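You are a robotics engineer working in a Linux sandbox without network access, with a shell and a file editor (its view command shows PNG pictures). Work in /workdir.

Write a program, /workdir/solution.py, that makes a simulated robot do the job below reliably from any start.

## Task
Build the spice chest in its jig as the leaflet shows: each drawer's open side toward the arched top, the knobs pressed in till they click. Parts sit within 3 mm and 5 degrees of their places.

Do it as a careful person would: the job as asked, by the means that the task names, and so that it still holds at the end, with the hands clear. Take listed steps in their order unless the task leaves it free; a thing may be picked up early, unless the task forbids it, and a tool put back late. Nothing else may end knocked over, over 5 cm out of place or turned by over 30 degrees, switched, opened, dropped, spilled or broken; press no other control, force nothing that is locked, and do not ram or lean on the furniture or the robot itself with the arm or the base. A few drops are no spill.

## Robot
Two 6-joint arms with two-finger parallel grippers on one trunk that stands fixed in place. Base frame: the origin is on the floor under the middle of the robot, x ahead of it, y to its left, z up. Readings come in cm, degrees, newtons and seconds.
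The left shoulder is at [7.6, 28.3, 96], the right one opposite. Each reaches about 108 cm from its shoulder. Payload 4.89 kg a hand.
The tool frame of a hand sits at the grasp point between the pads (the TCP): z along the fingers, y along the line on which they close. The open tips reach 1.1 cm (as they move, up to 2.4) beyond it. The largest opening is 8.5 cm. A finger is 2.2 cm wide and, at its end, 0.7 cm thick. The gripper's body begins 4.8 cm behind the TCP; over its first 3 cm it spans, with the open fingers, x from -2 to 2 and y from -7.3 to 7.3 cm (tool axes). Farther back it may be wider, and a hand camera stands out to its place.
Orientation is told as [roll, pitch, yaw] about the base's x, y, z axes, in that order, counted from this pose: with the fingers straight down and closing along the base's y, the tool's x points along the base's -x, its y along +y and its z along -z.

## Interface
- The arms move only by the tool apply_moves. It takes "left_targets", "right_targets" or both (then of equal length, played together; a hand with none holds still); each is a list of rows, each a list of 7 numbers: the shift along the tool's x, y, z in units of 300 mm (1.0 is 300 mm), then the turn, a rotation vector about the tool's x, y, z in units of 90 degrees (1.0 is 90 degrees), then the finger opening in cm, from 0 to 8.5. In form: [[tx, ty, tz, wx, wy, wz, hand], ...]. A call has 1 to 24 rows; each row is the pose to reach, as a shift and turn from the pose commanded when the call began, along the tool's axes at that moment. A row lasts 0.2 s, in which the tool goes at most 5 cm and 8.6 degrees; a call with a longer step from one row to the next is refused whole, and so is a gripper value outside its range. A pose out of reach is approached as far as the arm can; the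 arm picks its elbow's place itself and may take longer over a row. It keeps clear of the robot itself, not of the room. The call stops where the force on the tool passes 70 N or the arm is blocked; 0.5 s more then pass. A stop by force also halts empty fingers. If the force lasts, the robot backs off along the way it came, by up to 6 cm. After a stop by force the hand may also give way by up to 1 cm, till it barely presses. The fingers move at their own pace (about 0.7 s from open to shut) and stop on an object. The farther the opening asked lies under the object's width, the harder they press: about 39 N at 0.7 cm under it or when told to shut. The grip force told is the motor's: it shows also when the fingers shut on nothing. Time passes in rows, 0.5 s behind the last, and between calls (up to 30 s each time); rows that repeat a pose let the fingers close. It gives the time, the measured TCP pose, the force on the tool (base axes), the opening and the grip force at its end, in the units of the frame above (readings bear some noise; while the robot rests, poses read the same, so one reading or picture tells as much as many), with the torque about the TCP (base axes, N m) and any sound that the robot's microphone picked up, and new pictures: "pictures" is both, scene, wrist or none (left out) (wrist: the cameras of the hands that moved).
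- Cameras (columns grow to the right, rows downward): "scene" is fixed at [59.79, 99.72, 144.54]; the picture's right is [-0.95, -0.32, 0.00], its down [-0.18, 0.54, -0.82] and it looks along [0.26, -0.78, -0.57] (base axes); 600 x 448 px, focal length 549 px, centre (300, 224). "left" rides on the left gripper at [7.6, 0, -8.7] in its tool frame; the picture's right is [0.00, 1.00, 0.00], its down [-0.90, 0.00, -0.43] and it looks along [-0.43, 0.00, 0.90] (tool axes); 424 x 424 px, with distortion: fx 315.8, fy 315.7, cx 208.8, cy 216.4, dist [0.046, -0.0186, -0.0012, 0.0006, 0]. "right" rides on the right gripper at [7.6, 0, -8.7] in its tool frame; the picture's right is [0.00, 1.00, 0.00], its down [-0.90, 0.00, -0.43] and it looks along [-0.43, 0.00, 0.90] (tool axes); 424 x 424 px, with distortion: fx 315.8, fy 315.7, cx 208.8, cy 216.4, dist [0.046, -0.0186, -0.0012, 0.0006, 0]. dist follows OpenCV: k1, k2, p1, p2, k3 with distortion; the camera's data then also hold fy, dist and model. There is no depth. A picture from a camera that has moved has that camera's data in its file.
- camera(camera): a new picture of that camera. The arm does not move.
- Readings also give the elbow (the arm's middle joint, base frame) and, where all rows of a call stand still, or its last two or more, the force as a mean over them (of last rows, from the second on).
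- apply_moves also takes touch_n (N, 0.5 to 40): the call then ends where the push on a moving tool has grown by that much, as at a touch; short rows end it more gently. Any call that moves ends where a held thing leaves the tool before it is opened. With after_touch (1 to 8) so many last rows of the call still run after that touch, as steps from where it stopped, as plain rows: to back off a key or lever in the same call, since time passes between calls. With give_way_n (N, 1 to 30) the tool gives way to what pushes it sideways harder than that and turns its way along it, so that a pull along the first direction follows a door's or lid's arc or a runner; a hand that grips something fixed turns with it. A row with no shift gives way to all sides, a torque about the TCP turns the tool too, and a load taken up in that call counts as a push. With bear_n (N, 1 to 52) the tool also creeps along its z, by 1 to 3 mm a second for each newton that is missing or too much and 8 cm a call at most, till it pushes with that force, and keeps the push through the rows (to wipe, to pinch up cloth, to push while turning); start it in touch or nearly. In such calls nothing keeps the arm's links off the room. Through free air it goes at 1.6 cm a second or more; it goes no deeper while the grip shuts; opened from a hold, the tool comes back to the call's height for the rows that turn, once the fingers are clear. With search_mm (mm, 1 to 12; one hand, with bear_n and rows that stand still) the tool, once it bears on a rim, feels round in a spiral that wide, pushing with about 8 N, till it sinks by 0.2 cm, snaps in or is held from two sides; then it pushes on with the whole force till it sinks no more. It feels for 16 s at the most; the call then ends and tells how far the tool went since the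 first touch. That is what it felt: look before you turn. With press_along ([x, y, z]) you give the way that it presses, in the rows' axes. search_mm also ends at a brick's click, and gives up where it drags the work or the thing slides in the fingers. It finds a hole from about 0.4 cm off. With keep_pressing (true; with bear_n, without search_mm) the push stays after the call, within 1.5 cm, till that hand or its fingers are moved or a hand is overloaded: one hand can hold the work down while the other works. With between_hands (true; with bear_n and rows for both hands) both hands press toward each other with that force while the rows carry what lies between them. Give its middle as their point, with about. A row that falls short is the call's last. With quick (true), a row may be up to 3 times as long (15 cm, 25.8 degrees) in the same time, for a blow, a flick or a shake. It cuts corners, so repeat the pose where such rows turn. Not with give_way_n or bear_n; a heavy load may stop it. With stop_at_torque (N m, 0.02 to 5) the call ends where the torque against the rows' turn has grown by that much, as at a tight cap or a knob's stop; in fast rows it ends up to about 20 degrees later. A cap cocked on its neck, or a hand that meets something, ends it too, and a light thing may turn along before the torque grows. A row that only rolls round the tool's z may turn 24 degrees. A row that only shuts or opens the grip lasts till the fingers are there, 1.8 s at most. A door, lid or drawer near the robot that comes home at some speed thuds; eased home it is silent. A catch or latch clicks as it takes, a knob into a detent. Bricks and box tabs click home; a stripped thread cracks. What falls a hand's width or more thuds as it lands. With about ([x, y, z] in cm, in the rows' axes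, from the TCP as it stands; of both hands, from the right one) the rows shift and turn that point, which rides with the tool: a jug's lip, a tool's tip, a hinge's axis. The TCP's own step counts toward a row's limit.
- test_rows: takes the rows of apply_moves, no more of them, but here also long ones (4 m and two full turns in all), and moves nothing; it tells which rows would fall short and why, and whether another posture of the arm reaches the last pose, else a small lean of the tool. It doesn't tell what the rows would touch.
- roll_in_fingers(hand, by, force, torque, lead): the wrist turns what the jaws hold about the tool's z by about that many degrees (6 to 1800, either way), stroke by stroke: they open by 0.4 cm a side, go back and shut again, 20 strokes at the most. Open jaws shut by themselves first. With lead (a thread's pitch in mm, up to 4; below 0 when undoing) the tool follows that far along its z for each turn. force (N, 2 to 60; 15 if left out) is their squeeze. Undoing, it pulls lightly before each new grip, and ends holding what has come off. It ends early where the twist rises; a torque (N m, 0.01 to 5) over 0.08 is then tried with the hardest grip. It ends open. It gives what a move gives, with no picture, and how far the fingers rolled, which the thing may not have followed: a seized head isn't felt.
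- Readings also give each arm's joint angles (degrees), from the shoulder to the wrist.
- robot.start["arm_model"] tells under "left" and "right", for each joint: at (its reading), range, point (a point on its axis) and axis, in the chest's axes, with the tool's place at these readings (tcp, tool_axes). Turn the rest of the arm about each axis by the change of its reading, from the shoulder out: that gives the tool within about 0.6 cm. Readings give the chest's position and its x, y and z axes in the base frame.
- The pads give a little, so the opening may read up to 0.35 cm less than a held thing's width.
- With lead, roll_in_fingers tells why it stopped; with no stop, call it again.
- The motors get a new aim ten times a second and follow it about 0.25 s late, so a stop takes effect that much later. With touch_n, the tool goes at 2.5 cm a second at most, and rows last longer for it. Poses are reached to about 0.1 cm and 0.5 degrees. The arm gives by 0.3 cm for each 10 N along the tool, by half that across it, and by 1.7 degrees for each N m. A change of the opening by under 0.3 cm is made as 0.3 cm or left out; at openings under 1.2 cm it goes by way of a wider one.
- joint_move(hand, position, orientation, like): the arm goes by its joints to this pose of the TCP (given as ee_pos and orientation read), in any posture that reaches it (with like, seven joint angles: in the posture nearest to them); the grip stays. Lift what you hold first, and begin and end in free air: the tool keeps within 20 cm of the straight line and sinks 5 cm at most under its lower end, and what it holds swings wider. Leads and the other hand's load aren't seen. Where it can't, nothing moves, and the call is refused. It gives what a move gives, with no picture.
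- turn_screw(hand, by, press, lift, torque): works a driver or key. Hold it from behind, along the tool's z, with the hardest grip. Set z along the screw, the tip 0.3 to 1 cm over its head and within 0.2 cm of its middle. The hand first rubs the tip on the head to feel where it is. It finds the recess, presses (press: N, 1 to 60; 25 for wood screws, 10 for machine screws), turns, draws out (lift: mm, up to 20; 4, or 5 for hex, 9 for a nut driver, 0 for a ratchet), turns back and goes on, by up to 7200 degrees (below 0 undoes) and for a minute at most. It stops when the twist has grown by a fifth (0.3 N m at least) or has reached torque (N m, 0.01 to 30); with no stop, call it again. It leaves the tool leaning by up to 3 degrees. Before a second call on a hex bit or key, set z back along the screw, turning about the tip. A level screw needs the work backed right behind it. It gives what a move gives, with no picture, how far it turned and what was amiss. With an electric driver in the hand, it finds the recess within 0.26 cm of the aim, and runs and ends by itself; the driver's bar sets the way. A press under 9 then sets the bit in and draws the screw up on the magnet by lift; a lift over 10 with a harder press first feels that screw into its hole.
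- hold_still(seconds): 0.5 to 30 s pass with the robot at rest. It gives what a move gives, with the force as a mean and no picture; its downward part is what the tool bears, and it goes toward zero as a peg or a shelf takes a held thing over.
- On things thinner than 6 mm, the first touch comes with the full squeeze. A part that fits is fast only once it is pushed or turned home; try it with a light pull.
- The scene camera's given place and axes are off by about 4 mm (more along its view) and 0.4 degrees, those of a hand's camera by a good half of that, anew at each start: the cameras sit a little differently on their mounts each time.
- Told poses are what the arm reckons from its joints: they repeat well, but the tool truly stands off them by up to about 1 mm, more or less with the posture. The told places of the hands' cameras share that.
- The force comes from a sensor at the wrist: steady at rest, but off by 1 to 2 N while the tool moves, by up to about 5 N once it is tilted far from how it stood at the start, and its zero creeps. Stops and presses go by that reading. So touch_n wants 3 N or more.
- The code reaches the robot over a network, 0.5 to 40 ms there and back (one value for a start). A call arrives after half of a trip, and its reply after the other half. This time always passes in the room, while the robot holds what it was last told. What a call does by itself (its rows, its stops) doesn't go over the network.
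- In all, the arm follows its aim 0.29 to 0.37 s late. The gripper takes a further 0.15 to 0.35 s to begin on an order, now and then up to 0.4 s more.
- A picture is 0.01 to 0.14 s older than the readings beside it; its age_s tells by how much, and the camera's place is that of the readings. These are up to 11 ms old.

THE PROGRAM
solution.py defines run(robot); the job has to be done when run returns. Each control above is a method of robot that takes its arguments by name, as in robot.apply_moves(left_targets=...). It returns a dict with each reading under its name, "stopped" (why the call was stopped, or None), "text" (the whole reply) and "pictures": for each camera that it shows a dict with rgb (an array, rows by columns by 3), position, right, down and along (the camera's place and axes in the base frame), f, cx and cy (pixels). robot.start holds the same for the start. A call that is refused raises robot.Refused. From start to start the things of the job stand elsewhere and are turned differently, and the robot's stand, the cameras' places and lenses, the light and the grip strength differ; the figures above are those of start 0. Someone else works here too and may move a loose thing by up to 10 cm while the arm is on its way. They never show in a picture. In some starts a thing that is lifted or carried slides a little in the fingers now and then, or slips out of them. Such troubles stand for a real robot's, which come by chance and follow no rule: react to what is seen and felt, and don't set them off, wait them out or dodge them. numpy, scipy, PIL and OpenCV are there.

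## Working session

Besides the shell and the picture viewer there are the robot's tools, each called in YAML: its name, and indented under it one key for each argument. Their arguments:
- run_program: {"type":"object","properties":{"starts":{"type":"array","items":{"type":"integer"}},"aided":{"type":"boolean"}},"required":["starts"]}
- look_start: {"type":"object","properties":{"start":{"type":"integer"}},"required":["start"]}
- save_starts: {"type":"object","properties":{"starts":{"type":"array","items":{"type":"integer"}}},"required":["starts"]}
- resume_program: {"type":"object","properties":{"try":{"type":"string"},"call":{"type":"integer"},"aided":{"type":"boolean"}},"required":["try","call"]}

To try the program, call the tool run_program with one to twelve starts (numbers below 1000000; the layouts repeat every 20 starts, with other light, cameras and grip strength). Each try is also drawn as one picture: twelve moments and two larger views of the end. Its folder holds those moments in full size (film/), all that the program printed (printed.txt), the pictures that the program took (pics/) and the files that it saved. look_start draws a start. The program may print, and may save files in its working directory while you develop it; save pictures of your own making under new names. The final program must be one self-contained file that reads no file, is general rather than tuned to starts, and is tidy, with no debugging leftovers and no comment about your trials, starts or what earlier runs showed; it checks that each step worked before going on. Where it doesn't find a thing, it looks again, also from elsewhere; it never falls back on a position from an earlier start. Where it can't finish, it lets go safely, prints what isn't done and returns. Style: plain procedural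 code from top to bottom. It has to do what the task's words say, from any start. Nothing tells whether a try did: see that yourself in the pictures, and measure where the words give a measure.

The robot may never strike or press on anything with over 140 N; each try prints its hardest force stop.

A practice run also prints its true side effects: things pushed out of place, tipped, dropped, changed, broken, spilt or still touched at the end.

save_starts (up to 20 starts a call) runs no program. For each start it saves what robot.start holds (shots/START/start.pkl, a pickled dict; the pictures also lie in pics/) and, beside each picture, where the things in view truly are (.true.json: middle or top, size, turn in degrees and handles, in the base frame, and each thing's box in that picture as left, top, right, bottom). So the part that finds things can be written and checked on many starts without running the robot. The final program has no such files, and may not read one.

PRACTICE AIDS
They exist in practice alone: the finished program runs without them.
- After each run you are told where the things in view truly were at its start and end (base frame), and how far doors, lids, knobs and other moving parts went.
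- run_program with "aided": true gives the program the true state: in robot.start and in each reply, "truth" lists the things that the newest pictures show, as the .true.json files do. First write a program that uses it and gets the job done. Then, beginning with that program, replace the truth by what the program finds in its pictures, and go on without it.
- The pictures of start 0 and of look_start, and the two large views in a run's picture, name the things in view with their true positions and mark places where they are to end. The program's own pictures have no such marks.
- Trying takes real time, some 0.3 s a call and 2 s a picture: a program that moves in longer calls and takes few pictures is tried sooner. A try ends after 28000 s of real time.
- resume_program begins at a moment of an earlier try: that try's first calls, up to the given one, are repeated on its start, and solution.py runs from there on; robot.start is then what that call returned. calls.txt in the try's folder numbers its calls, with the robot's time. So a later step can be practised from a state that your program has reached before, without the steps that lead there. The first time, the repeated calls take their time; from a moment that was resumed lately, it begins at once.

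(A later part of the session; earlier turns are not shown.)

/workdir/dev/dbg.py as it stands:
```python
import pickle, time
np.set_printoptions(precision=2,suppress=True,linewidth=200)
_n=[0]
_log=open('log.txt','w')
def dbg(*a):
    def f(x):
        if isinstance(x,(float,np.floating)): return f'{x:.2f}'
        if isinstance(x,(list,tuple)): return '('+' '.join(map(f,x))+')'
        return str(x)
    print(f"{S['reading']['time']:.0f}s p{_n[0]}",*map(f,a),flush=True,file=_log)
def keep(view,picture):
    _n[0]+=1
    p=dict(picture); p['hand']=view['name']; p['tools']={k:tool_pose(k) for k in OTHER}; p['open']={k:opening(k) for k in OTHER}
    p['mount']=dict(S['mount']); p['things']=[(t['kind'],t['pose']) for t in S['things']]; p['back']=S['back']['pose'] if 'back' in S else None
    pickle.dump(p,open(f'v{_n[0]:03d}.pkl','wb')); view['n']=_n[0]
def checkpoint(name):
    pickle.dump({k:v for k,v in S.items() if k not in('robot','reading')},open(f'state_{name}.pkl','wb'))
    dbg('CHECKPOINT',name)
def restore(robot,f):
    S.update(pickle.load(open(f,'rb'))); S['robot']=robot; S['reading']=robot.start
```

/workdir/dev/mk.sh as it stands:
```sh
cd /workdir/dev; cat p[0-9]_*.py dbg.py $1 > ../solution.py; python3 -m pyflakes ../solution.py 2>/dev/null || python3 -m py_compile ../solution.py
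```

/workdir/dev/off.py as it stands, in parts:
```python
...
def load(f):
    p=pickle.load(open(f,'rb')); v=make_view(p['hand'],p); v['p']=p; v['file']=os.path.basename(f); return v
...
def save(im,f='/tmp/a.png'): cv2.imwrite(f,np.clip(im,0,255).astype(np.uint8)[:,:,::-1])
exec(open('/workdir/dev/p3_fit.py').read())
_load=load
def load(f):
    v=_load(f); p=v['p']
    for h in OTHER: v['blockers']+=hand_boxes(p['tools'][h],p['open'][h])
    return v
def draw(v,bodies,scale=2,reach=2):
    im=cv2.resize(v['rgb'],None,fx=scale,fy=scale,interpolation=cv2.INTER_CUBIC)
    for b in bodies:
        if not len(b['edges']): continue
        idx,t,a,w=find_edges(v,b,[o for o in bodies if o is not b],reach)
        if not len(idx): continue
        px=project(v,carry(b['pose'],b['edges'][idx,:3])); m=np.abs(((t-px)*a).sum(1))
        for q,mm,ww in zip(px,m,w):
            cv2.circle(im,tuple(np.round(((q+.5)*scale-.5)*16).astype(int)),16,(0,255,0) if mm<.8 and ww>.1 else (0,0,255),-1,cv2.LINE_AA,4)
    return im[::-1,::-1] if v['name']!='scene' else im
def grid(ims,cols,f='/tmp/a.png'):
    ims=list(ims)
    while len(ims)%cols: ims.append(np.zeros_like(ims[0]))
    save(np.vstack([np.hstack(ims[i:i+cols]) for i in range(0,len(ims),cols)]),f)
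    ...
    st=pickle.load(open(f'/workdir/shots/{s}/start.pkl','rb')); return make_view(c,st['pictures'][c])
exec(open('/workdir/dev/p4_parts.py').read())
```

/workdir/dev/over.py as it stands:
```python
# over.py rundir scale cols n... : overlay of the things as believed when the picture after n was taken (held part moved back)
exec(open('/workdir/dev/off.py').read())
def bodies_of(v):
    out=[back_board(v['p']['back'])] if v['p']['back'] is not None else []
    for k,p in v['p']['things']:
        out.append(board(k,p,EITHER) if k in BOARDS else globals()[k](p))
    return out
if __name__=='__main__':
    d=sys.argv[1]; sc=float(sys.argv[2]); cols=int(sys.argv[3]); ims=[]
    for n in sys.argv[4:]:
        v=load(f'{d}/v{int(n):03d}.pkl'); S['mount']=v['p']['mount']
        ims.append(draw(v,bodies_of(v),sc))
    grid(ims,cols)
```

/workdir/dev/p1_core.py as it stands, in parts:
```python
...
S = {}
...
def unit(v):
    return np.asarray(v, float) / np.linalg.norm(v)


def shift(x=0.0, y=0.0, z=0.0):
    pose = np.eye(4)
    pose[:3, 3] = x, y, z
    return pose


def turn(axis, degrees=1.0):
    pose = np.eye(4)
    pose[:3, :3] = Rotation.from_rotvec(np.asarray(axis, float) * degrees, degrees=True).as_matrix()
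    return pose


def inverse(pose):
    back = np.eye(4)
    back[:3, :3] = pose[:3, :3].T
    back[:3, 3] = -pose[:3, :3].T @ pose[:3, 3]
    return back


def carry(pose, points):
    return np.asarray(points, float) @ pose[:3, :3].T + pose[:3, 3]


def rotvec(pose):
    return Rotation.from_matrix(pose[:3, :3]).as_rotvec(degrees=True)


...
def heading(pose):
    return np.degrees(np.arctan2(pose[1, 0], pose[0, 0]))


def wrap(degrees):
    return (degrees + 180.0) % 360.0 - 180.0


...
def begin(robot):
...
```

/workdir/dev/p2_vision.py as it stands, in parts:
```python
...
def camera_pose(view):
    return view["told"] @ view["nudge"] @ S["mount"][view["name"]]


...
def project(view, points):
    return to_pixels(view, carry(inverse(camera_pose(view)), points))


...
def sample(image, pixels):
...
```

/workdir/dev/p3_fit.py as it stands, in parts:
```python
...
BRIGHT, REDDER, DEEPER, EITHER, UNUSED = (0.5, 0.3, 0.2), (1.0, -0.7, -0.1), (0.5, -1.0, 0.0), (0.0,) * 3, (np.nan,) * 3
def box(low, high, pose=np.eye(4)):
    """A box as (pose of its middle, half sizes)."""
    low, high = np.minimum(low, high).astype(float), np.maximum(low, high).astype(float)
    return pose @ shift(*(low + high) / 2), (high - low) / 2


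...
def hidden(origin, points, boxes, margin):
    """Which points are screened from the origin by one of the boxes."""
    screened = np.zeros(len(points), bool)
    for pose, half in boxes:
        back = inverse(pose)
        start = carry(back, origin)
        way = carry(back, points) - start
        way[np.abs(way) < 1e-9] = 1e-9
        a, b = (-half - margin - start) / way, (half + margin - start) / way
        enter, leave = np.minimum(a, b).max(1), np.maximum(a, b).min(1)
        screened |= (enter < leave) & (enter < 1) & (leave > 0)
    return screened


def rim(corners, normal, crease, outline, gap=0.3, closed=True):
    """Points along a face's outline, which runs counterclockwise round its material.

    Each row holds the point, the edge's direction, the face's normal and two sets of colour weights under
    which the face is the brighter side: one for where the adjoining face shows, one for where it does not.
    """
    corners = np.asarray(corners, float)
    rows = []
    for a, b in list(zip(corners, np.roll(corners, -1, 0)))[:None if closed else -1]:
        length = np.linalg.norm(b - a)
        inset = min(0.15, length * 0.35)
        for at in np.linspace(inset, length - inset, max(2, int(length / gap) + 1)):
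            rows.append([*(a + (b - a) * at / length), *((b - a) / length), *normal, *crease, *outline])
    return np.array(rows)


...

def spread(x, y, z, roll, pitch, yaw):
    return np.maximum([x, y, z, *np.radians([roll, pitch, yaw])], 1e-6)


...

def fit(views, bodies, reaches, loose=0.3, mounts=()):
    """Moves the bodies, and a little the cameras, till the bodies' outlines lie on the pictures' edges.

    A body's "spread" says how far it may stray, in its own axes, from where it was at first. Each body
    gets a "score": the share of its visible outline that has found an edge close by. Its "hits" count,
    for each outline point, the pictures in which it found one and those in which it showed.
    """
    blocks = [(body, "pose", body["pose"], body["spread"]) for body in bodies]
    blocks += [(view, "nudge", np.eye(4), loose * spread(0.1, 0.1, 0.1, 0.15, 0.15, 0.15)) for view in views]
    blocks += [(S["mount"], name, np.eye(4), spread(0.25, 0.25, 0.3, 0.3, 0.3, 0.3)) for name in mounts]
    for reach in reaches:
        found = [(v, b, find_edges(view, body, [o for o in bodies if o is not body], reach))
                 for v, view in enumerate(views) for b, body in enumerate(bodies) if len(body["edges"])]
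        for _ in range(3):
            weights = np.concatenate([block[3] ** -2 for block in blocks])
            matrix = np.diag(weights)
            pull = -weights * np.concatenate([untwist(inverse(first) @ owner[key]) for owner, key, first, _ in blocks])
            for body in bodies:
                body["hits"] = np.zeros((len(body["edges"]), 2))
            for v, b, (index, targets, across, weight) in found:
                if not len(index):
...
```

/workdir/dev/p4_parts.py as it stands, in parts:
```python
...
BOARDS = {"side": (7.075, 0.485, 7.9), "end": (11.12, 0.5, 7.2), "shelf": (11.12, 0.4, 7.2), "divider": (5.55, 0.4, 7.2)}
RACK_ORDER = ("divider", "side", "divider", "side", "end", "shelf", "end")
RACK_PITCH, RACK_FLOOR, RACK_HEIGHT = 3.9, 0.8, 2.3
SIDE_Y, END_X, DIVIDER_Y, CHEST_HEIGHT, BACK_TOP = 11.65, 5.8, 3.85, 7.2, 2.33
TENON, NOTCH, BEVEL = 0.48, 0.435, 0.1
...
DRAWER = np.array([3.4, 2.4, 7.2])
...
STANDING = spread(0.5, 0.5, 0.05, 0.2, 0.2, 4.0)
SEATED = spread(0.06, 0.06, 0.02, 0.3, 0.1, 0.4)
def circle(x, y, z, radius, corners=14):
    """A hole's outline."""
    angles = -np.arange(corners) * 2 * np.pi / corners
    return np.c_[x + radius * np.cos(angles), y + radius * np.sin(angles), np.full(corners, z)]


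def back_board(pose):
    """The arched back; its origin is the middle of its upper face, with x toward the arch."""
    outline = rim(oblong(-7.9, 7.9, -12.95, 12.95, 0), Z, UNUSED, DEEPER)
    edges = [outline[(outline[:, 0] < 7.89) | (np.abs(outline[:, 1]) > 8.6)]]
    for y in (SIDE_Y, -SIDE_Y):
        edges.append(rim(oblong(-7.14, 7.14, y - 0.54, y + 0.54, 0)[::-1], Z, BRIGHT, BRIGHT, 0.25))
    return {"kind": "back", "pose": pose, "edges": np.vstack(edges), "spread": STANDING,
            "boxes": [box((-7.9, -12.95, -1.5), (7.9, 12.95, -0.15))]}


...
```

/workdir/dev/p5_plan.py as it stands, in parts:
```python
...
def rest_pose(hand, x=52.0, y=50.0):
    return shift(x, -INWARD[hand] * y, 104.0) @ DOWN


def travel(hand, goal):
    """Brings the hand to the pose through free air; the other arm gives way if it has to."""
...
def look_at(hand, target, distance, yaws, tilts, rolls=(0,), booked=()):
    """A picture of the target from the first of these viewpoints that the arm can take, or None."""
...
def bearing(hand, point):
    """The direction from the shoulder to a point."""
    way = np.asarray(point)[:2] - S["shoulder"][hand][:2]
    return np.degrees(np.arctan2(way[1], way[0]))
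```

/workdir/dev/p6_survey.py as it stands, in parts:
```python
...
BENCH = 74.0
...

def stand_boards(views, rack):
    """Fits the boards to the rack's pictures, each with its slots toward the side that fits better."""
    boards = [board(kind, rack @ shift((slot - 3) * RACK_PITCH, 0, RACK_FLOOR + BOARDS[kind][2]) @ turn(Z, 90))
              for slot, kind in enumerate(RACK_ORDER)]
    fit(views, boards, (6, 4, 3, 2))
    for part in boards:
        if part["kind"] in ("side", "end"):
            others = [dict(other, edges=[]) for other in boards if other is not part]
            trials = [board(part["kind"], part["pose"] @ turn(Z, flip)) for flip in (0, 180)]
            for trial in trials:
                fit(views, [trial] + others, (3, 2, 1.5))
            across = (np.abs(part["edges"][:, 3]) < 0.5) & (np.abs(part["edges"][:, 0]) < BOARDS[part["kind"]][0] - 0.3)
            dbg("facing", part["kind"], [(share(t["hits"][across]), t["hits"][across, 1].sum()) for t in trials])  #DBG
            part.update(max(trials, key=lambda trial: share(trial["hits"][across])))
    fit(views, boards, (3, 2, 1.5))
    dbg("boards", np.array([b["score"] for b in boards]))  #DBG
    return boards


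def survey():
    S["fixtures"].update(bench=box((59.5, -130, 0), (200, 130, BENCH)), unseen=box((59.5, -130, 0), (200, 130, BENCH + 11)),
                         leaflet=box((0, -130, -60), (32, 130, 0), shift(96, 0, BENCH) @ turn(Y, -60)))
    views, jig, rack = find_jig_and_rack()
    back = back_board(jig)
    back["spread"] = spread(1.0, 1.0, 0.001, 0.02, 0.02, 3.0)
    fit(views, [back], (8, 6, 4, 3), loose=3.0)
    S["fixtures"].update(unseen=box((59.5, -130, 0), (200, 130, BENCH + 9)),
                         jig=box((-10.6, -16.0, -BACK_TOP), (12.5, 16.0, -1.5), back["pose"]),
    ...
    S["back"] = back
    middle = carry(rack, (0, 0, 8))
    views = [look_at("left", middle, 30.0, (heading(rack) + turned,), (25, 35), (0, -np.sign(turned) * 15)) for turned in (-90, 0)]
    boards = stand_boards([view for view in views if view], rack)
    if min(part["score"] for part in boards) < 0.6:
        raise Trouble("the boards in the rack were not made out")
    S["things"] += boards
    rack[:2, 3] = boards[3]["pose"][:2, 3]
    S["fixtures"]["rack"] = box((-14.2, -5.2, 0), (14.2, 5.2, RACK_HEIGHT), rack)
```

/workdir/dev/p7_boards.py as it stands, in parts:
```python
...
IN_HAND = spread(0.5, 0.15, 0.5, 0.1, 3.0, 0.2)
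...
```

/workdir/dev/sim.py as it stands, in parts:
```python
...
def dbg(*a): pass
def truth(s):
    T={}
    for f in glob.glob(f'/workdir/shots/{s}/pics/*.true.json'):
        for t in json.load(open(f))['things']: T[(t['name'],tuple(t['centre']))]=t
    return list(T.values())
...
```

```bash
cd /workdir/dev; mkdir -p old; cp p*.py old/; python3 - <<'E'
s=open('p3_fit.py').read()
a=s.index('def rim('); b=s.index('def spread(')
new='''def edge(start, end, face, beside, crease, outline, gap=0.3):
    """Points along an edge between two faces, which are given by their normals.

    Each row holds the point, the edge's direction, both normals and two sets of colour weights: under the
    first the first face is brighter than the second, under the other the body is brighter than what is behind it.
    """
    way = np.subtract(end, start, dtype=float)
    length = np.linalg.norm(way)
    inset = min(0.15, length * 0.35)
    return np.array([[*(start + way * at / length), *(way / length), *face, *beside, *crease, *outline]
                     for at in np.linspace(inset, length - inset, max(2, int(length / gap) + 1))])


def rim(corners, face, crease, outline, gap=0.3):
    """The edges of a face with square corners to its neighbours; they run counterclockwise round its material."""
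    corners = np.asarray(corners, float)
    return np.vstack([edge(a, b, face, np.cross(unit(b - a), face), crease, outline, gap)
                      for a, b in zip(corners, np.roll(corners, -1, 0))])


def oblong(x0, x1, y0, y1, z):
    return [(x0, y0, z), (x1, y0, z), (x1, y1, z), (x0, y1, z)]


def boxes_of(bodies):
    return [(body["pose"] @ pose, half) for body in bodies for pose, half in body["boxes"]]


def outline_of(view, body, screens):
    """The body's edge points that show: their numbers, pixels, directions across the edge and colour weights."""
    pose, edges = body["pose"], body["edges"]
    camera = camera_pose(view)
    points = carry(pose, edges[:, :3])
    along, face, beside = (edges[:, k:k + 3] @ pose[:3, :3].T for k in (3, 6, 9))
    sight = camera[:3, 3] - points
    sight /= np.linalg.norm(sight, axis=1)[:, None]
    first, second = (sight * face).sum(1), (sight * beside).sum(1)
    crease = np.minimum(first, second) > 0.1
    colours = np.where(crease[:, None], edges[:, 12:15], edges[:, 15:18])
    pixels = project(view, points)
    size = np.array(view["rgb"].shape[1::-1])
    index = np.flatnonzero(~np.isnan(colours[:, 0]) & (crease | (first * second < 0)) & (-sight @ camera[:3, 2] > 0.5)
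                           & (np.abs((sight * along).sum(1)) < 0.97) & np.all((pixels > 4) & (pixels < size - 5), 1))
    index = index[~hidden(camera[:3, 3], points[index], boxes_of([body]), -0.04)]
    index = index[~hidden(camera[:3, 3], points[index], view["blockers"] + screens, 0.08)]
    inward = np.where(crease[:, None], -beside + face * (face * beside).sum(1)[:, None], -face - beside)[index]
    points, pixels = points[index], pixels[index]
    tangent = project(view, points + 0.02 * along[index]) - pixels
    across = tangent[:, ::-1] * (1, -1) / np.linalg.norm(tangent, axis=1)[:, None]
    across *= np.sign(((project(view, points + 0.02 * inward) - pixels) * across).sum(1))[:, None]
    return index, pixels, across, colours[index]


def contrast(slope, colours):
    """The strength of colour steps under each point's weights; without weights, any step counts."""
    return np.where(colours.any(-1), (slope * colours).sum(-1), np.linalg.norm(slope, axis=-1) * 0.6)


def find_edges(view, body, screens, reach):
    """Looks across each visible edge point for its edge in the picture."""
    index, pixels, across, colours = outline_of(view, body, screens)
    offsets = np.arange(-reach - 2.5, reach + 2.51, 0.5)
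    spots = pixels[:, None] + offsets[None, :, None] * across[:, None]
    profile = sum(sample(view["rgb"], spots + side * across[:, None, ::-1] * (1, -1)) for side in (-1.2, 0, 1.2)) / 3
    strength = contrast((profile[:, 3:-1] - profile[:, 1:-3]) * 0.6 + (profile[:, 4:] - profile[:, :-4]) * 0.3, colours[:, None])
    offsets = offsets[2:-2]
    peak = (strength[:, 1:-1] >= strength[:, :-2]) & (strength[:, 1:-1] > strength[:, 2:])
    best = 1 + np.argmax(peak * np.sqrt(np.maximum(strength[:, 1:-1], 0)) / (1 + (offsets[1:-1] / reach) ** 2), 1)
    rows = np.arange(len(best))
    low, top, high = (strength[rows, best + k] for k in (-1, 0, 1))
    at = offsets[best] + 0.25 * np.clip((high - low) / np.maximum(2 * top - low - high, 1e-6), -1, 1)
    weight = peak[rows, best - 1] * np.clip((top - 4.0) / 12.0, 0, 1)
    return index, pixels + at[:, None] * across, across, weight


def search(views, body, others, poses, shifts, blur):
    """Puts the body where most of its edges lie on edges of the pictures: in one of the poses, moved by one of the shifts."""
    screens, best = boxes_of(others), (-np.inf, body["pose"])
    for view in views:
        if ("slopes", blur) not in view:
            soft = cv2.GaussianBlur(view["rgb"], (0, 0), blur)
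            view["slopes", blur] = [cv2.Sobel(soft, -1, *order, scale=0.3 * np.hypot(blur, 1.0)) for order in ((1, 0), (0, 1))]
    for pose in poses:
        scores = np.zeros(len(shifts))
        for view in views:
            index, _, across, colours = outline_of(view, dict(body, pose=pose), screens)
            if len(index):
                spots = project(view, carry(pose, body["edges"][index, :3]) + shifts[:, None]).astype(np.float32)
                slope = sum(cv2.remap(image, spots, None, cv2.INTER_LINEAR) * across[:, k, None] for k, image in enumerate(view["slopes", blur]))
                strength = np.maximum(contrast(slope, colours), 0)
                scores += (strength / (strength + 15.0) - 0.25).sum(1)
        if scores.max() > best[0]:
            best = scores.max(), shift(*shifts[np.argmax(scores)]) @ pose
    body["pose"] = best[1]
    return best[0]


def lattice(*spans):
    """Shifts on a grid; each span is a direction, how far to go both ways, and the step."""
    steps = [np.outer(np.arange(-round(far / step), round(far / step) + 1) * step, way) for way, far, step in spans]
    return np.array([sum(parts) for parts in itertools.product(*steps)])


'''
s=s[:a]+new+s[b:]
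s=s.replace("def fit(views, bodies, reaches, loose=0.3, mounts=()):","def fit(views, bodies, reaches, others=(), loose=0.3, mounts=()):")
s=s.replace('''        found = [(v, b, find_edges(view, body, [o for o in bodies if o is not body], reach))
                 for v, view in enumerate(views) for b, body in enumerate(bodies) if len(body["edges"])]''','''        screens = [boxes_of([other for other in (*bodies, *others) if other is not body]) for body in bodies]
        found = [(v, b, find_edges(view, body, screens[b], reach)) for v, view in enumerate(views) for b, body in enumerate(bodies)]''')
s=s.replace('''    screened = np.zeros(len(points), bool)
    for pose, half in boxes:
        back = inverse(pose)
        start = carry(back, origin)
        way = carry(back, points) - start
        way[np.abs(way) < 1e-9] = 1e-9
        a, b = (-half - margin - start) / way, (half + margin - start) / way
        enter, leave = np.minimum(a, b).max(1), np.maximum(a, b).min(1)
        screened |= (enter < leave) & (enter < 1) & (leave > 0)
    return screened
''','''    screened = np.zeros(len(points), bool)
    for first in range(0, len(boxes), 16):
        poses, halves = (np.array(column) for column in zip(*boxes[first:first + 16]))
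        start = (origin - poses[:, None, :3, 3]) @ poses[:, :3, :3]
        way = (points - origin) @ poses[:, :3, :3] + 1e-9
        a, b = (-halves[:, None] - margin - start) / way, (halves[:, None] + margin - start) / way
        enter, leave = np.minimum(a, b).max(2), np.maximum(a, b).min(2)
        screened |= ((enter < leave) & (enter < 1) & (leave > 0)).any(0)
    return screened
''')
open('p3_fit.py','w').write(s)

s=open('p4_parts.py').read()
a=s.index('def back_board(')
new='''def prism(corners, height, against, gap=0.25):
    """The edges of an upright prism whose top, at z = 0, has these corners (x, y) counterclockwise."""
    top = np.c_[corners, np.zeros(len(corners))]
    ways = np.roll(top, -1, 0) - top
    walls = [np.cross(unit(way), Z) for way in ways]
    edges = [rim(top, Z, BRIGHT, against, gap)]
    for k, corner in enumerate(top):
        if np.cross(walls[k - 1], walls[k])[2] > 0.5:
            edges.append(edge(corner, corner - height * Z, walls[k - 1], walls[k], EITHER, against, 0.35))
    return np.vstack(edges)


def back_board(pose):
    """The arched back; its origin is the middle of its upper face, with x toward the arch."""
    outline = rim(oblong(-7.9, 7.9, -12.95, 12.95, 0), Z, UNUSED, DEEPER)
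    edges = [outline[(outline[:, 0] < 7.89) | (np.abs(outline[:, 1]) > 8.6)]]
    for y in (SIDE_Y, -SIDE_Y):
        edges.append(rim(oblong(-7.14, 7.14, y - 0.54, y + 0.54, 0)[::-1], Z, BRIGHT, BRIGHT, 0.25))
    return {"kind": "back", "pose": pose, "edges": np.vstack(edges), "spread": STANDING,
            "boxes": [box((-7.9, -12.95, -1.5), (7.9, 12.95, -0.15))]}


def board(kind, pose, against=REDDER):
    length, half, height = BOARDS[kind]
    slots = {"side": [(END_X, 0.39, 0.475, 0.5), (0, 0.29, 0.375, 0.5), (-END_X, 0.39, 0.475, 0.5)],
             "end": [(DIVIDER_Y, NOTCH, NOTCH, 0.3), (-DIVIDER_Y, NOTCH, NOTCH, 0.3)]}.get(kind, [])
    reach = length + TENON * (kind in ("end", "shelf"))
    tail = [(length, -half), (length, half)]
    if reach > length:
        tail[1:1] = [(length, 0.15 - half), (reach, 0.07 - half), (reach, half - 0.07), (length, half - 0.15)]
    corners = list(tail)
    for x, mouth, root, depth in slots:
        corners += [(x + mouth, half), (x + root, half - depth), (x - root, half - depth), (x - mouth, half)]
    edges = [prism(corners + [(-x, -y) for x, y in tail], height - BEVEL, against)]
    notches = {"shelf": [(DIVIDER_Y, 0.0), (-DIVIDER_Y, 0.0)], "divider": [(0.0, -height)]}.get(kind, [])
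    for side in (1, -1):
        edges.append(edge((-length, side * half, BEVEL - height), (length, side * half, BEVEL - height), side * Y, -Z, UNUSED, against, 0.35))
    for x, z in notches:
        edges = [rows[(np.abs(rows[:, 0] - x) > NOTCH) | (np.abs(rows[:, 2] - z) > 0.2)] for rows in edges]
        for end in (1, -1):
            at = x + end * NOTCH
            edges += [edge((at, side * half, z), (at, side * half, -height / 2), side * Y, -end * X, EITHER, EITHER, 0.35) for side in (1, -1)]
            edges += [edge((at, -half, 0), (at, half, 0), Z, -end * X, BRIGHT, EITHER, 0.2)] * (z == 0)
    gaps = [(x, mouth) for x, mouth, _, _ in slots] + [(x, NOTCH) for x, z in notches if z == 0]
    cuts = sorted([-length, length] + [x + side * mouth for x, mouth in gaps for side in (1, -1)])
    boxes = [box((x0, -half, -height), (x1, half, 0)) for x0, x1 in zip(cuts[::2], cuts[1::2])]
    boxes += [box((-length, -half, -height), (length, half - slots[0][3], 0) if slots else (length, half, -height / 2))]
    boxes += [box((end * length, 0.13 - half, -height), (end * reach, half - 0.13, 0)) for end in (1, -1) if reach > length]
    return {"kind": kind, "pose": pose, "edges": np.vstack(edges), "boxes": boxes, "spread": STANDING,
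            "hull": box((-reach, -half, -height), (reach, half, 0))}


def drawer(pose):
    x, y, height = DRAWER
    edges = [prism([(-x, -y), (x, -y), (x, y), (-x, y)], height, BRIGHT), rim(circle(0, 0, 0, 0.4), Z, BRIGHT, BRIGHT)]
    hull = box((-x, -y, -height), (x, y, 0))
    return {"kind": "drawer", "pose": pose, "edges": np.vstack(edges), "boxes": [hull], "hull": hull, "spread": STANDING}
'''
open('p4_parts.py','w').write(s[:a]+new)
s=open('off.py').read()
s=s.replace("find_edges(v,b,[o for o in bodies if o is not b],reach)","find_edges(v,b,boxes_of([o for o in bodies if o is not b]),reach)")
open('off.py','w').write(s)
E
cat > /tmp/t.py <<'E'
exec(open('/workdir/dev/sim.py').read())
exec(open('/workdir/dev/over.py').read().split("if __name__")[0].split('\n',2)[2])
for d,ns in (('014_start20',(36,37)),('014_start31',(36,37)),('014_start27',(31,32)),('014_start22',(36,37)),('014_start24',(54,55)),('014_start24',(29,30)),('014_start24',(22,23))):
    vs=[load(f'/workdir/runs/{d}/v{n:03d}.pkl') for n in ns]; v=vs[-1]; S['mount']=v['p']['mount']
    B=bodies_of(v); part=max(B,key=lambda b:b['pose'][2,3] if abs(b['pose'][1,3]-B[0]['pose'][1,3])<14 else 0); others=[b for b in B if b is not part]
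    p0=part['pose']; t=time.time()
    tool=v['p']['tools']['left']; pivot=inverse(p0)@tool
    poses=[p0@shift(z=z)@shift(*pivot[:3,3])@turn(Y,a)@shift(*-pivot[:3,3]) for a in np.arange(-6,6.1,1.5) for z in (0,-1.5)]
    sc=search(vs,part,others,poses,lattice((p0[:3,0],1.5,.15),(p0[:3,2],.75,.15)),1.5)
    e=inverse(p0)@part['pose']; print(d,part['kind'],'%.1f'%sc,e[:3,3],rotvec(e),'%.1fs'%(time.time()-t))
    part['spread']=IN_HAND; near=[b for b in others if abs(b['pose'][1,3]-B[0]['pose'][1,3])<14]
    for b in near: b['spread']=SEATED
    fit(vs,[part]+near,(3,2,2,1.5))
    e=inverse(p0)@part['pose']; print('     fit',e[:3,3],rotvec(e),[round(b['score'],2) for b in [part]+near],'%.1fs'%(time.time()-t))
E
python3 /tmp/t.py
```

```text
014_start20 end 137.7 [-0.15  0.    0.  ] [0. 0. 0.] 0.2s
     fit [-0.11  -0.084  0.096] [-0.059  0.05   0.016] [np.float64(0.81), np.float64(0.26), np.float64(0.81), np.float64(0.86), np.float64(0.9)] 0.3s
014_start31 end 147.3 [ 0.   -0.    0.15] [0. 0. 0.] 0.2s
     fit [0.015 0.006 0.087] [-0.067  0.229 -0.034] [np.float64(0.74), np.float64(0.88), np.float64(0.9), np.float64(0.98), np.float64(0.92)] 0.3s
014_start27 end 135.8 [ 0.544  0.    -2.736] [-0.  -4.5  0. ] 0.2s
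     fit [ 0.5    0.041 -2.626] [-0.031 -4.68   0.022] [np.float64(0.31), np.float64(0.42), np.float64(0.21), np.float64(0.87)] 0.3s
014_start22 end 157.6 [0. 0. 0.] [0. 0. 0.] 0.2s
     fit [0.01  0.042 0.07 ] [-0.089 -0.011 -0.065] [np.float64(0.87), np.float64(0.46), np.float64(0.74), np.float64(0.95), np.float64(0.91)] 0.3s
014_start24 divider 99.5 [ 0.176 -0.    -0.525] [-0.   1.5  0. ] 0.1s
     fit [ 0.032 -0.006 -0.66 ] [0.041 0.598 0.029] [np.float64(0.83), np.float64(0.53), np.float64(0.91), np.float64(0.96), np.float64(0.83), np.float64(0.81), np.float64(0.74)] 0.3s
014_start24 end 150.9 [0.15 0.   0.15] [0. 0. 0.] 0.2s
     fit [0.05  0.016 0.122] [-0.084 -0.16   0.075] [np.float64(0.82), np.float64(0.66), np.float64(0.96), np.float64(0.91)] 0.3s
014_start24 side 86.7 [ 0.15 -0.    0.  ] [0. 0. 0.] 0.2s
     fit [0.09  0.007 0.004] [-0.014 -0.277  0.097] [np.float64(0.63), np.float64(0.95), np.float64(0.8)] 0.2s
```

```bash
cd /workdir/dev; cat > /tmp/t.py <<'E'
exec(open('/workdir/dev/sim.py').read())
exec(open('/workdir/dev/over.py').read().split("if __name__")[0].split('\n',2)[2])
ims=[]
for d,ns in (('014_start27',(31,32)),('014_start20',(36,37))):
    vs=[load(f'/workdir/runs/{d}/v{n:03d}.pkl') for n in ns]; v=vs[-1]; S['mount']=v['p']['mount']
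    B=bodies_of(v); part=max(B,key=lambda b:b['pose'][2,3] if abs(b['pose'][1,3]-B[0]['pose'][1,3])<14 else 0); others=[b for b in B if b is not part]
    p0=part['pose']; t=time.time()
    tool=v['p']['tools']['left']; pivot=inverse(p0)@tool
    poses=[p0@shift(z=z)@shift(*pivot[:3,3])@turn(Y,a)@shift(*-pivot[:3,3]) for a in np.arange(-12,12.1,1.5) for z in (0,-1.5,-3)]
    sc=search(vs,part,others,poses,lattice((p0[:3,0],3,.15),(p0[:3,2],.75,.15)),1.5)
    e=inverse(p0)@part['pose']; print(d,part['kind'],'%.1f'%sc,e[:3,3],rotvec(e),'%.1fs'%(time.time()-t))
    part['spread']=IN_HAND; near=[b for b in others if abs(b['pose'][1,3]-B[0]['pose'][1,3])<14]
    for b in near: b['spread']=SEATED
    fit(vs,[part]+near,(3,2,2,1.5))
    e=inverse(p0)@part['pose']; print('     fit',e[:3,3],rotvec(e),[round(b['score'],2) for b in [part]+near],'%.1fs'%(time.time()-t))
    ims+=[draw(v,B,1.6) for v in vs]
grid(ims,2)
E
python3 /tmp/t.py
```

```text
014_start27 end 144.9 [ 0.707  0.    -2.824] [-0. -3.  0.] 1.6s
     fit [ 0.664  0.051 -2.964] [-0.034 -2.631  0.127] [np.float64(0.55), np.float64(0.45), np.float64(0.19), np.float64(0.87)] 1.7s
014_start20 end 137.7 [-0.15  0.    0.  ] [0. 0. 0.] 1.3s
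     fit [-0.11  -0.084  0.096] [-0.059  0.05   0.016] [np.float64(0.81), np.float64(0.26), np.float64(0.81), np.float64(0.86), np.float64(0.9)] 1.5s
```

View /tmp/a.png

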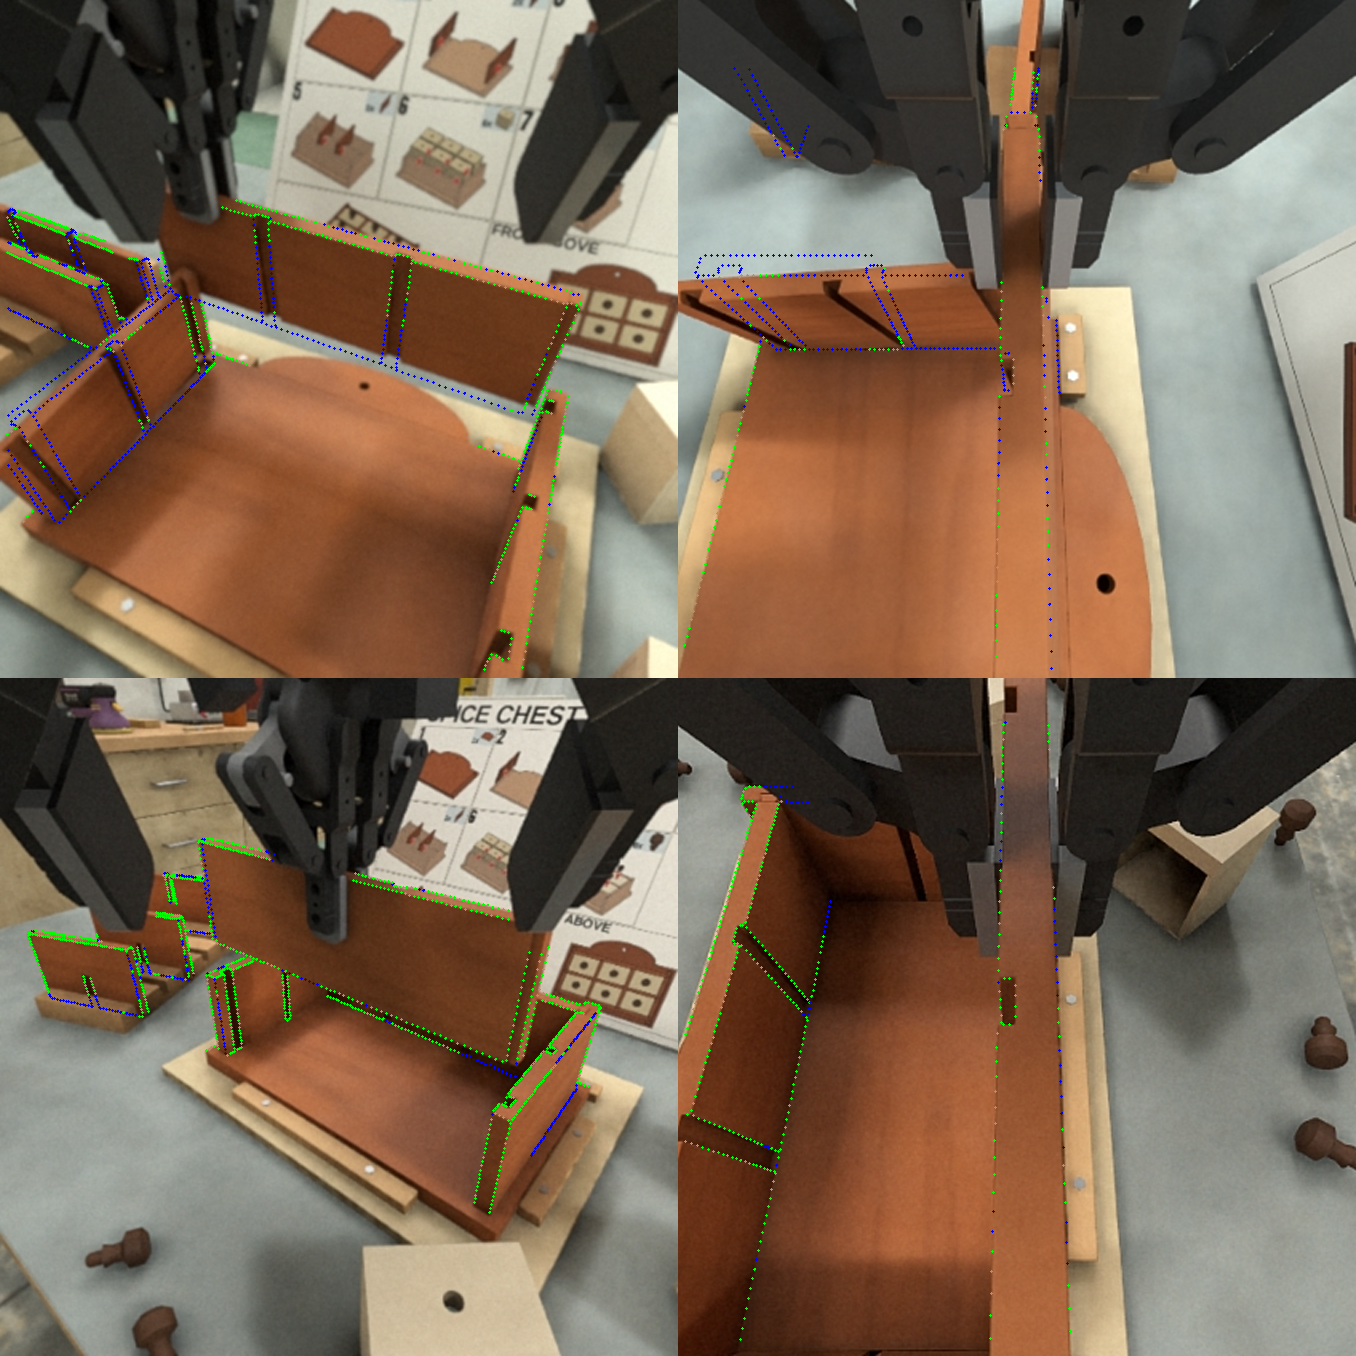

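```bash
cd /workdir/dev; python3 - <<'E'
s=open('p6_survey.py').read()
a=s.index('def stand_boards('); b=s.index('def survey(')
new='''def stand_boards(views, rack):
    """Fits the boards to the rack's pictures, each with its slots toward the side that fits better."""
    boards = [board(kind, rack @ shift((slot - 3) * RACK_PITCH, 0, RACK_FLOOR + BOARDS[kind][2]) @ turn(Z, 90))
              for slot, kind in enumerate(RACK_ORDER)]
    base = {"pose": rack, "boxes": [RACK]}
    for yaws, far, step, blur in (((-3, -1.5, 0, 1.5, 3), 1.2, 0.15, 1.5), ((-0.7, 0, 0.7), 0.24, 0.08, 0.8)):
        for part in boards:
            poses = [part["pose"] @ turn(Z, yaw + flip) for yaw in yaws for flip in (0, 180)]
            search(views, part, [base] + [other for other in boards if other is not part], poses,
                   lattice((rack[:3, 0], far * 0.75, step), (rack[:3, 1], far, step)), blur)
    fit(views, boards, (3, 2, 1.5), [base])
    dbg("boards", np.array([b["score"] for b in boards]))  #DBG
    return boards


'''
s=s[:a]+new+s[b:]
s=s.replace('''S["fixtures"]["rack"] = box((-14.2, -5.2, 0), (14.2, 5.2, RACK_HEIGHT), rack)''','''S["fixtures"]["rack"] = rack @ RACK[0], RACK[1]''')
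open('p6_survey.py','w').write(s)
s=open('p4_parts.py').read()
s=s.replace('''RACK_PITCH, RACK_FLOOR, RACK_HEIGHT = 3.9, 0.8, 2.3''','''RACK_PITCH, RACK_FLOOR, RACK = 3.9, 0.8, box((-14.2, -5.2, 0), (14.2, 5.2, 2.3))''')
open('p4_parts.py','w').write(s)
E
grep -h "survey 0\|calibrate right" ../runs/014_start21/log.txt; cat > /tmp/t.py <<'E'
exec(open('/workdir/dev/sim.py').read())
import re
for s in (20,21,22,23,24,27,29,31):
    d=f'/workdir/runs/014_start{s}'; L=open(d+'/log.txt').read().split('\n')
    l=[x for x in L if ' survey ' in x and 'CHECK' not in x][-1]; n=[float(x) for x in re.findall(r'-?\d+\.\d*',l.split('survey')[1])]
    rack=shift(n[5],n[6],BENCH)@turn(Z,n[7])
    k=int(re.search(r'p(\d+)',[x for x in L if ' boards ' in x][0]).group(1))
    vs=[load(f'{d}/v{i:03d}.pkl') for i in (k-1,k)]; S['mount']=vs[-1]['p']['mount']; t=time.time()
    B=stand_boards(vs,rack); T=[x for x in truth(s%20) if 'board' in x['name'] or 'divider' in x['name']]
    out=[]
    for b in B:
        x=min(T,key=lambda x:np.linalg.norm(x['centre'][:2]-b['pose'][:2,3])); out.append('%s %.2f d%.2f a%.0f'%(b['kind'][:3],b['score'],np.linalg.norm(x['centre'][:2]-b['pose'][:2,3]),wrap(heading(b['pose'])-x['yaw'])))
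    print(s,'%.1fs'%(time.time()-t),' | '.join(out))
E
python3 /tmp/t.py
```

```text
8s p2 survey 0.88 [84.75  6.  ] 0.00 0.70 [87.25 37.75] 16.00
48s p11 calibrate right 10 [85.    5.94 76.33] [ 0.03  0.   -0.08] 0.91 [ 0.22 -0.07  0.04] [-0.2  -0.18  0.06]
20 1.6s div 0.81 d0.10 a-180 | sid 0.86 d0.07 a0 | div 0.89 d0.11 a-180 | sid 0.95 d0.07 a0 | end 0.84 d0.03 a0 | she 0.83 d0.08 a-180 | end 0.83 d0.06 a0
21 1.5s div 0.82 d0.08 a-180 | sid 0.90 d0.04 a0 | div 0.91 d0.06 a-180 | sid 0.96 d0.02 a0 | end 0.84 d0.07 a0 | she 0.85 d0.01 a-180 | end 0.87 d0.06 a0
22 1.3s div 0.87 d0.09 a-180 | sid 0.90 d0.06 a0 | div 0.91 d0.09 a-180 | sid 0.95 d0.16 a0 | end 0.87 d0.13 a0 | she 0.87 d0.15 a-180 | end 0.83 d0.11 a0
23 1.3s div 0.82 d0.13 a-180 | sid 0.86 d0.07 a0 | div 0.91 d0.07 a0 | sid 0.95 d0.11 a0 | end 0.86 d0.12 a0 | she 0.81 d0.14 a0 | end 0.80 d0.15 a0
24 1.4s div 0.79 d0.20 a180 | sid 0.82 d0.12 a-0 | div 0.87 d0.18 a-0 | sid 0.95 d0.13 a-0 | end 0.81 d0.20 a-0 | she 0.75 d0.15 a-0 | end 0.71 d0.22 a-0
27 1.4s div 0.81 d0.16 a-180 | sid 0.85 d0.16 a0 | div 0.86 d0.09 a-180 | sid 0.96 d0.10 a0 | end 0.84 d0.13 a0 | she 0.80 d0.13 a0 | end 0.75 d0.16 a1
29 1.4s div 0.82 d0.06 a179 | sid 0.89 d0.08 a-1 | div 0.86 d0.04 a-1 | sid 0.95 d0.07 a-0 | end 0.79 d0.02 a-0 | she 0.80 d0.01 a-0 | end 0.76 d0.03 a-0
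31 1.4s div 0.81 d0.11 a180 | sid 0.89 d0.15 a0 | div 0.92 d0.10 a-0 | sid 0.96 d0.15 a-0 | end 0.87 d0.13 a-0 | she 0.85 d0.15 a180 | end 0.85 d0.10 a-0
```

```bash
cd /workdir/dev; cat > ex9.py <<'E'
def run(robot):
    begin(robot)
    T=robot.start.get('truth')
    survey()
    checkpoint('survey')
    travel("left", rest_pose("left"))
    for x,y,yaw in ((-10,-8,30),(10,-20,30),(12,-42,-10),(-8,-42,-10)):
        v=look_at("right", carry(S["back"]["pose"],(x,y,0)), 42.0, (yaw,), (30,40,50))
        dbg('over',v is not None)
    T=T if isinstance(T,list) else T['things']
    for t in [t for t in T if 'drawer' in t['name']][:2]+[t for t in T if 'knob' in t['name']][:3]:
        b=bearing("right",t['centre'])
        for yaws in ((b-45,b-30,b-15),(b+45,b+30,b+15)):
            v=look_at("right", t['centre'], 20.0, yaws, (35,45,55))
            dbg('close',t['name'],t['centre'],t['yaw'],t.get('tilt'),v is not None)
E
sh mk.sh ex9.py
```

```text
(no output)
```

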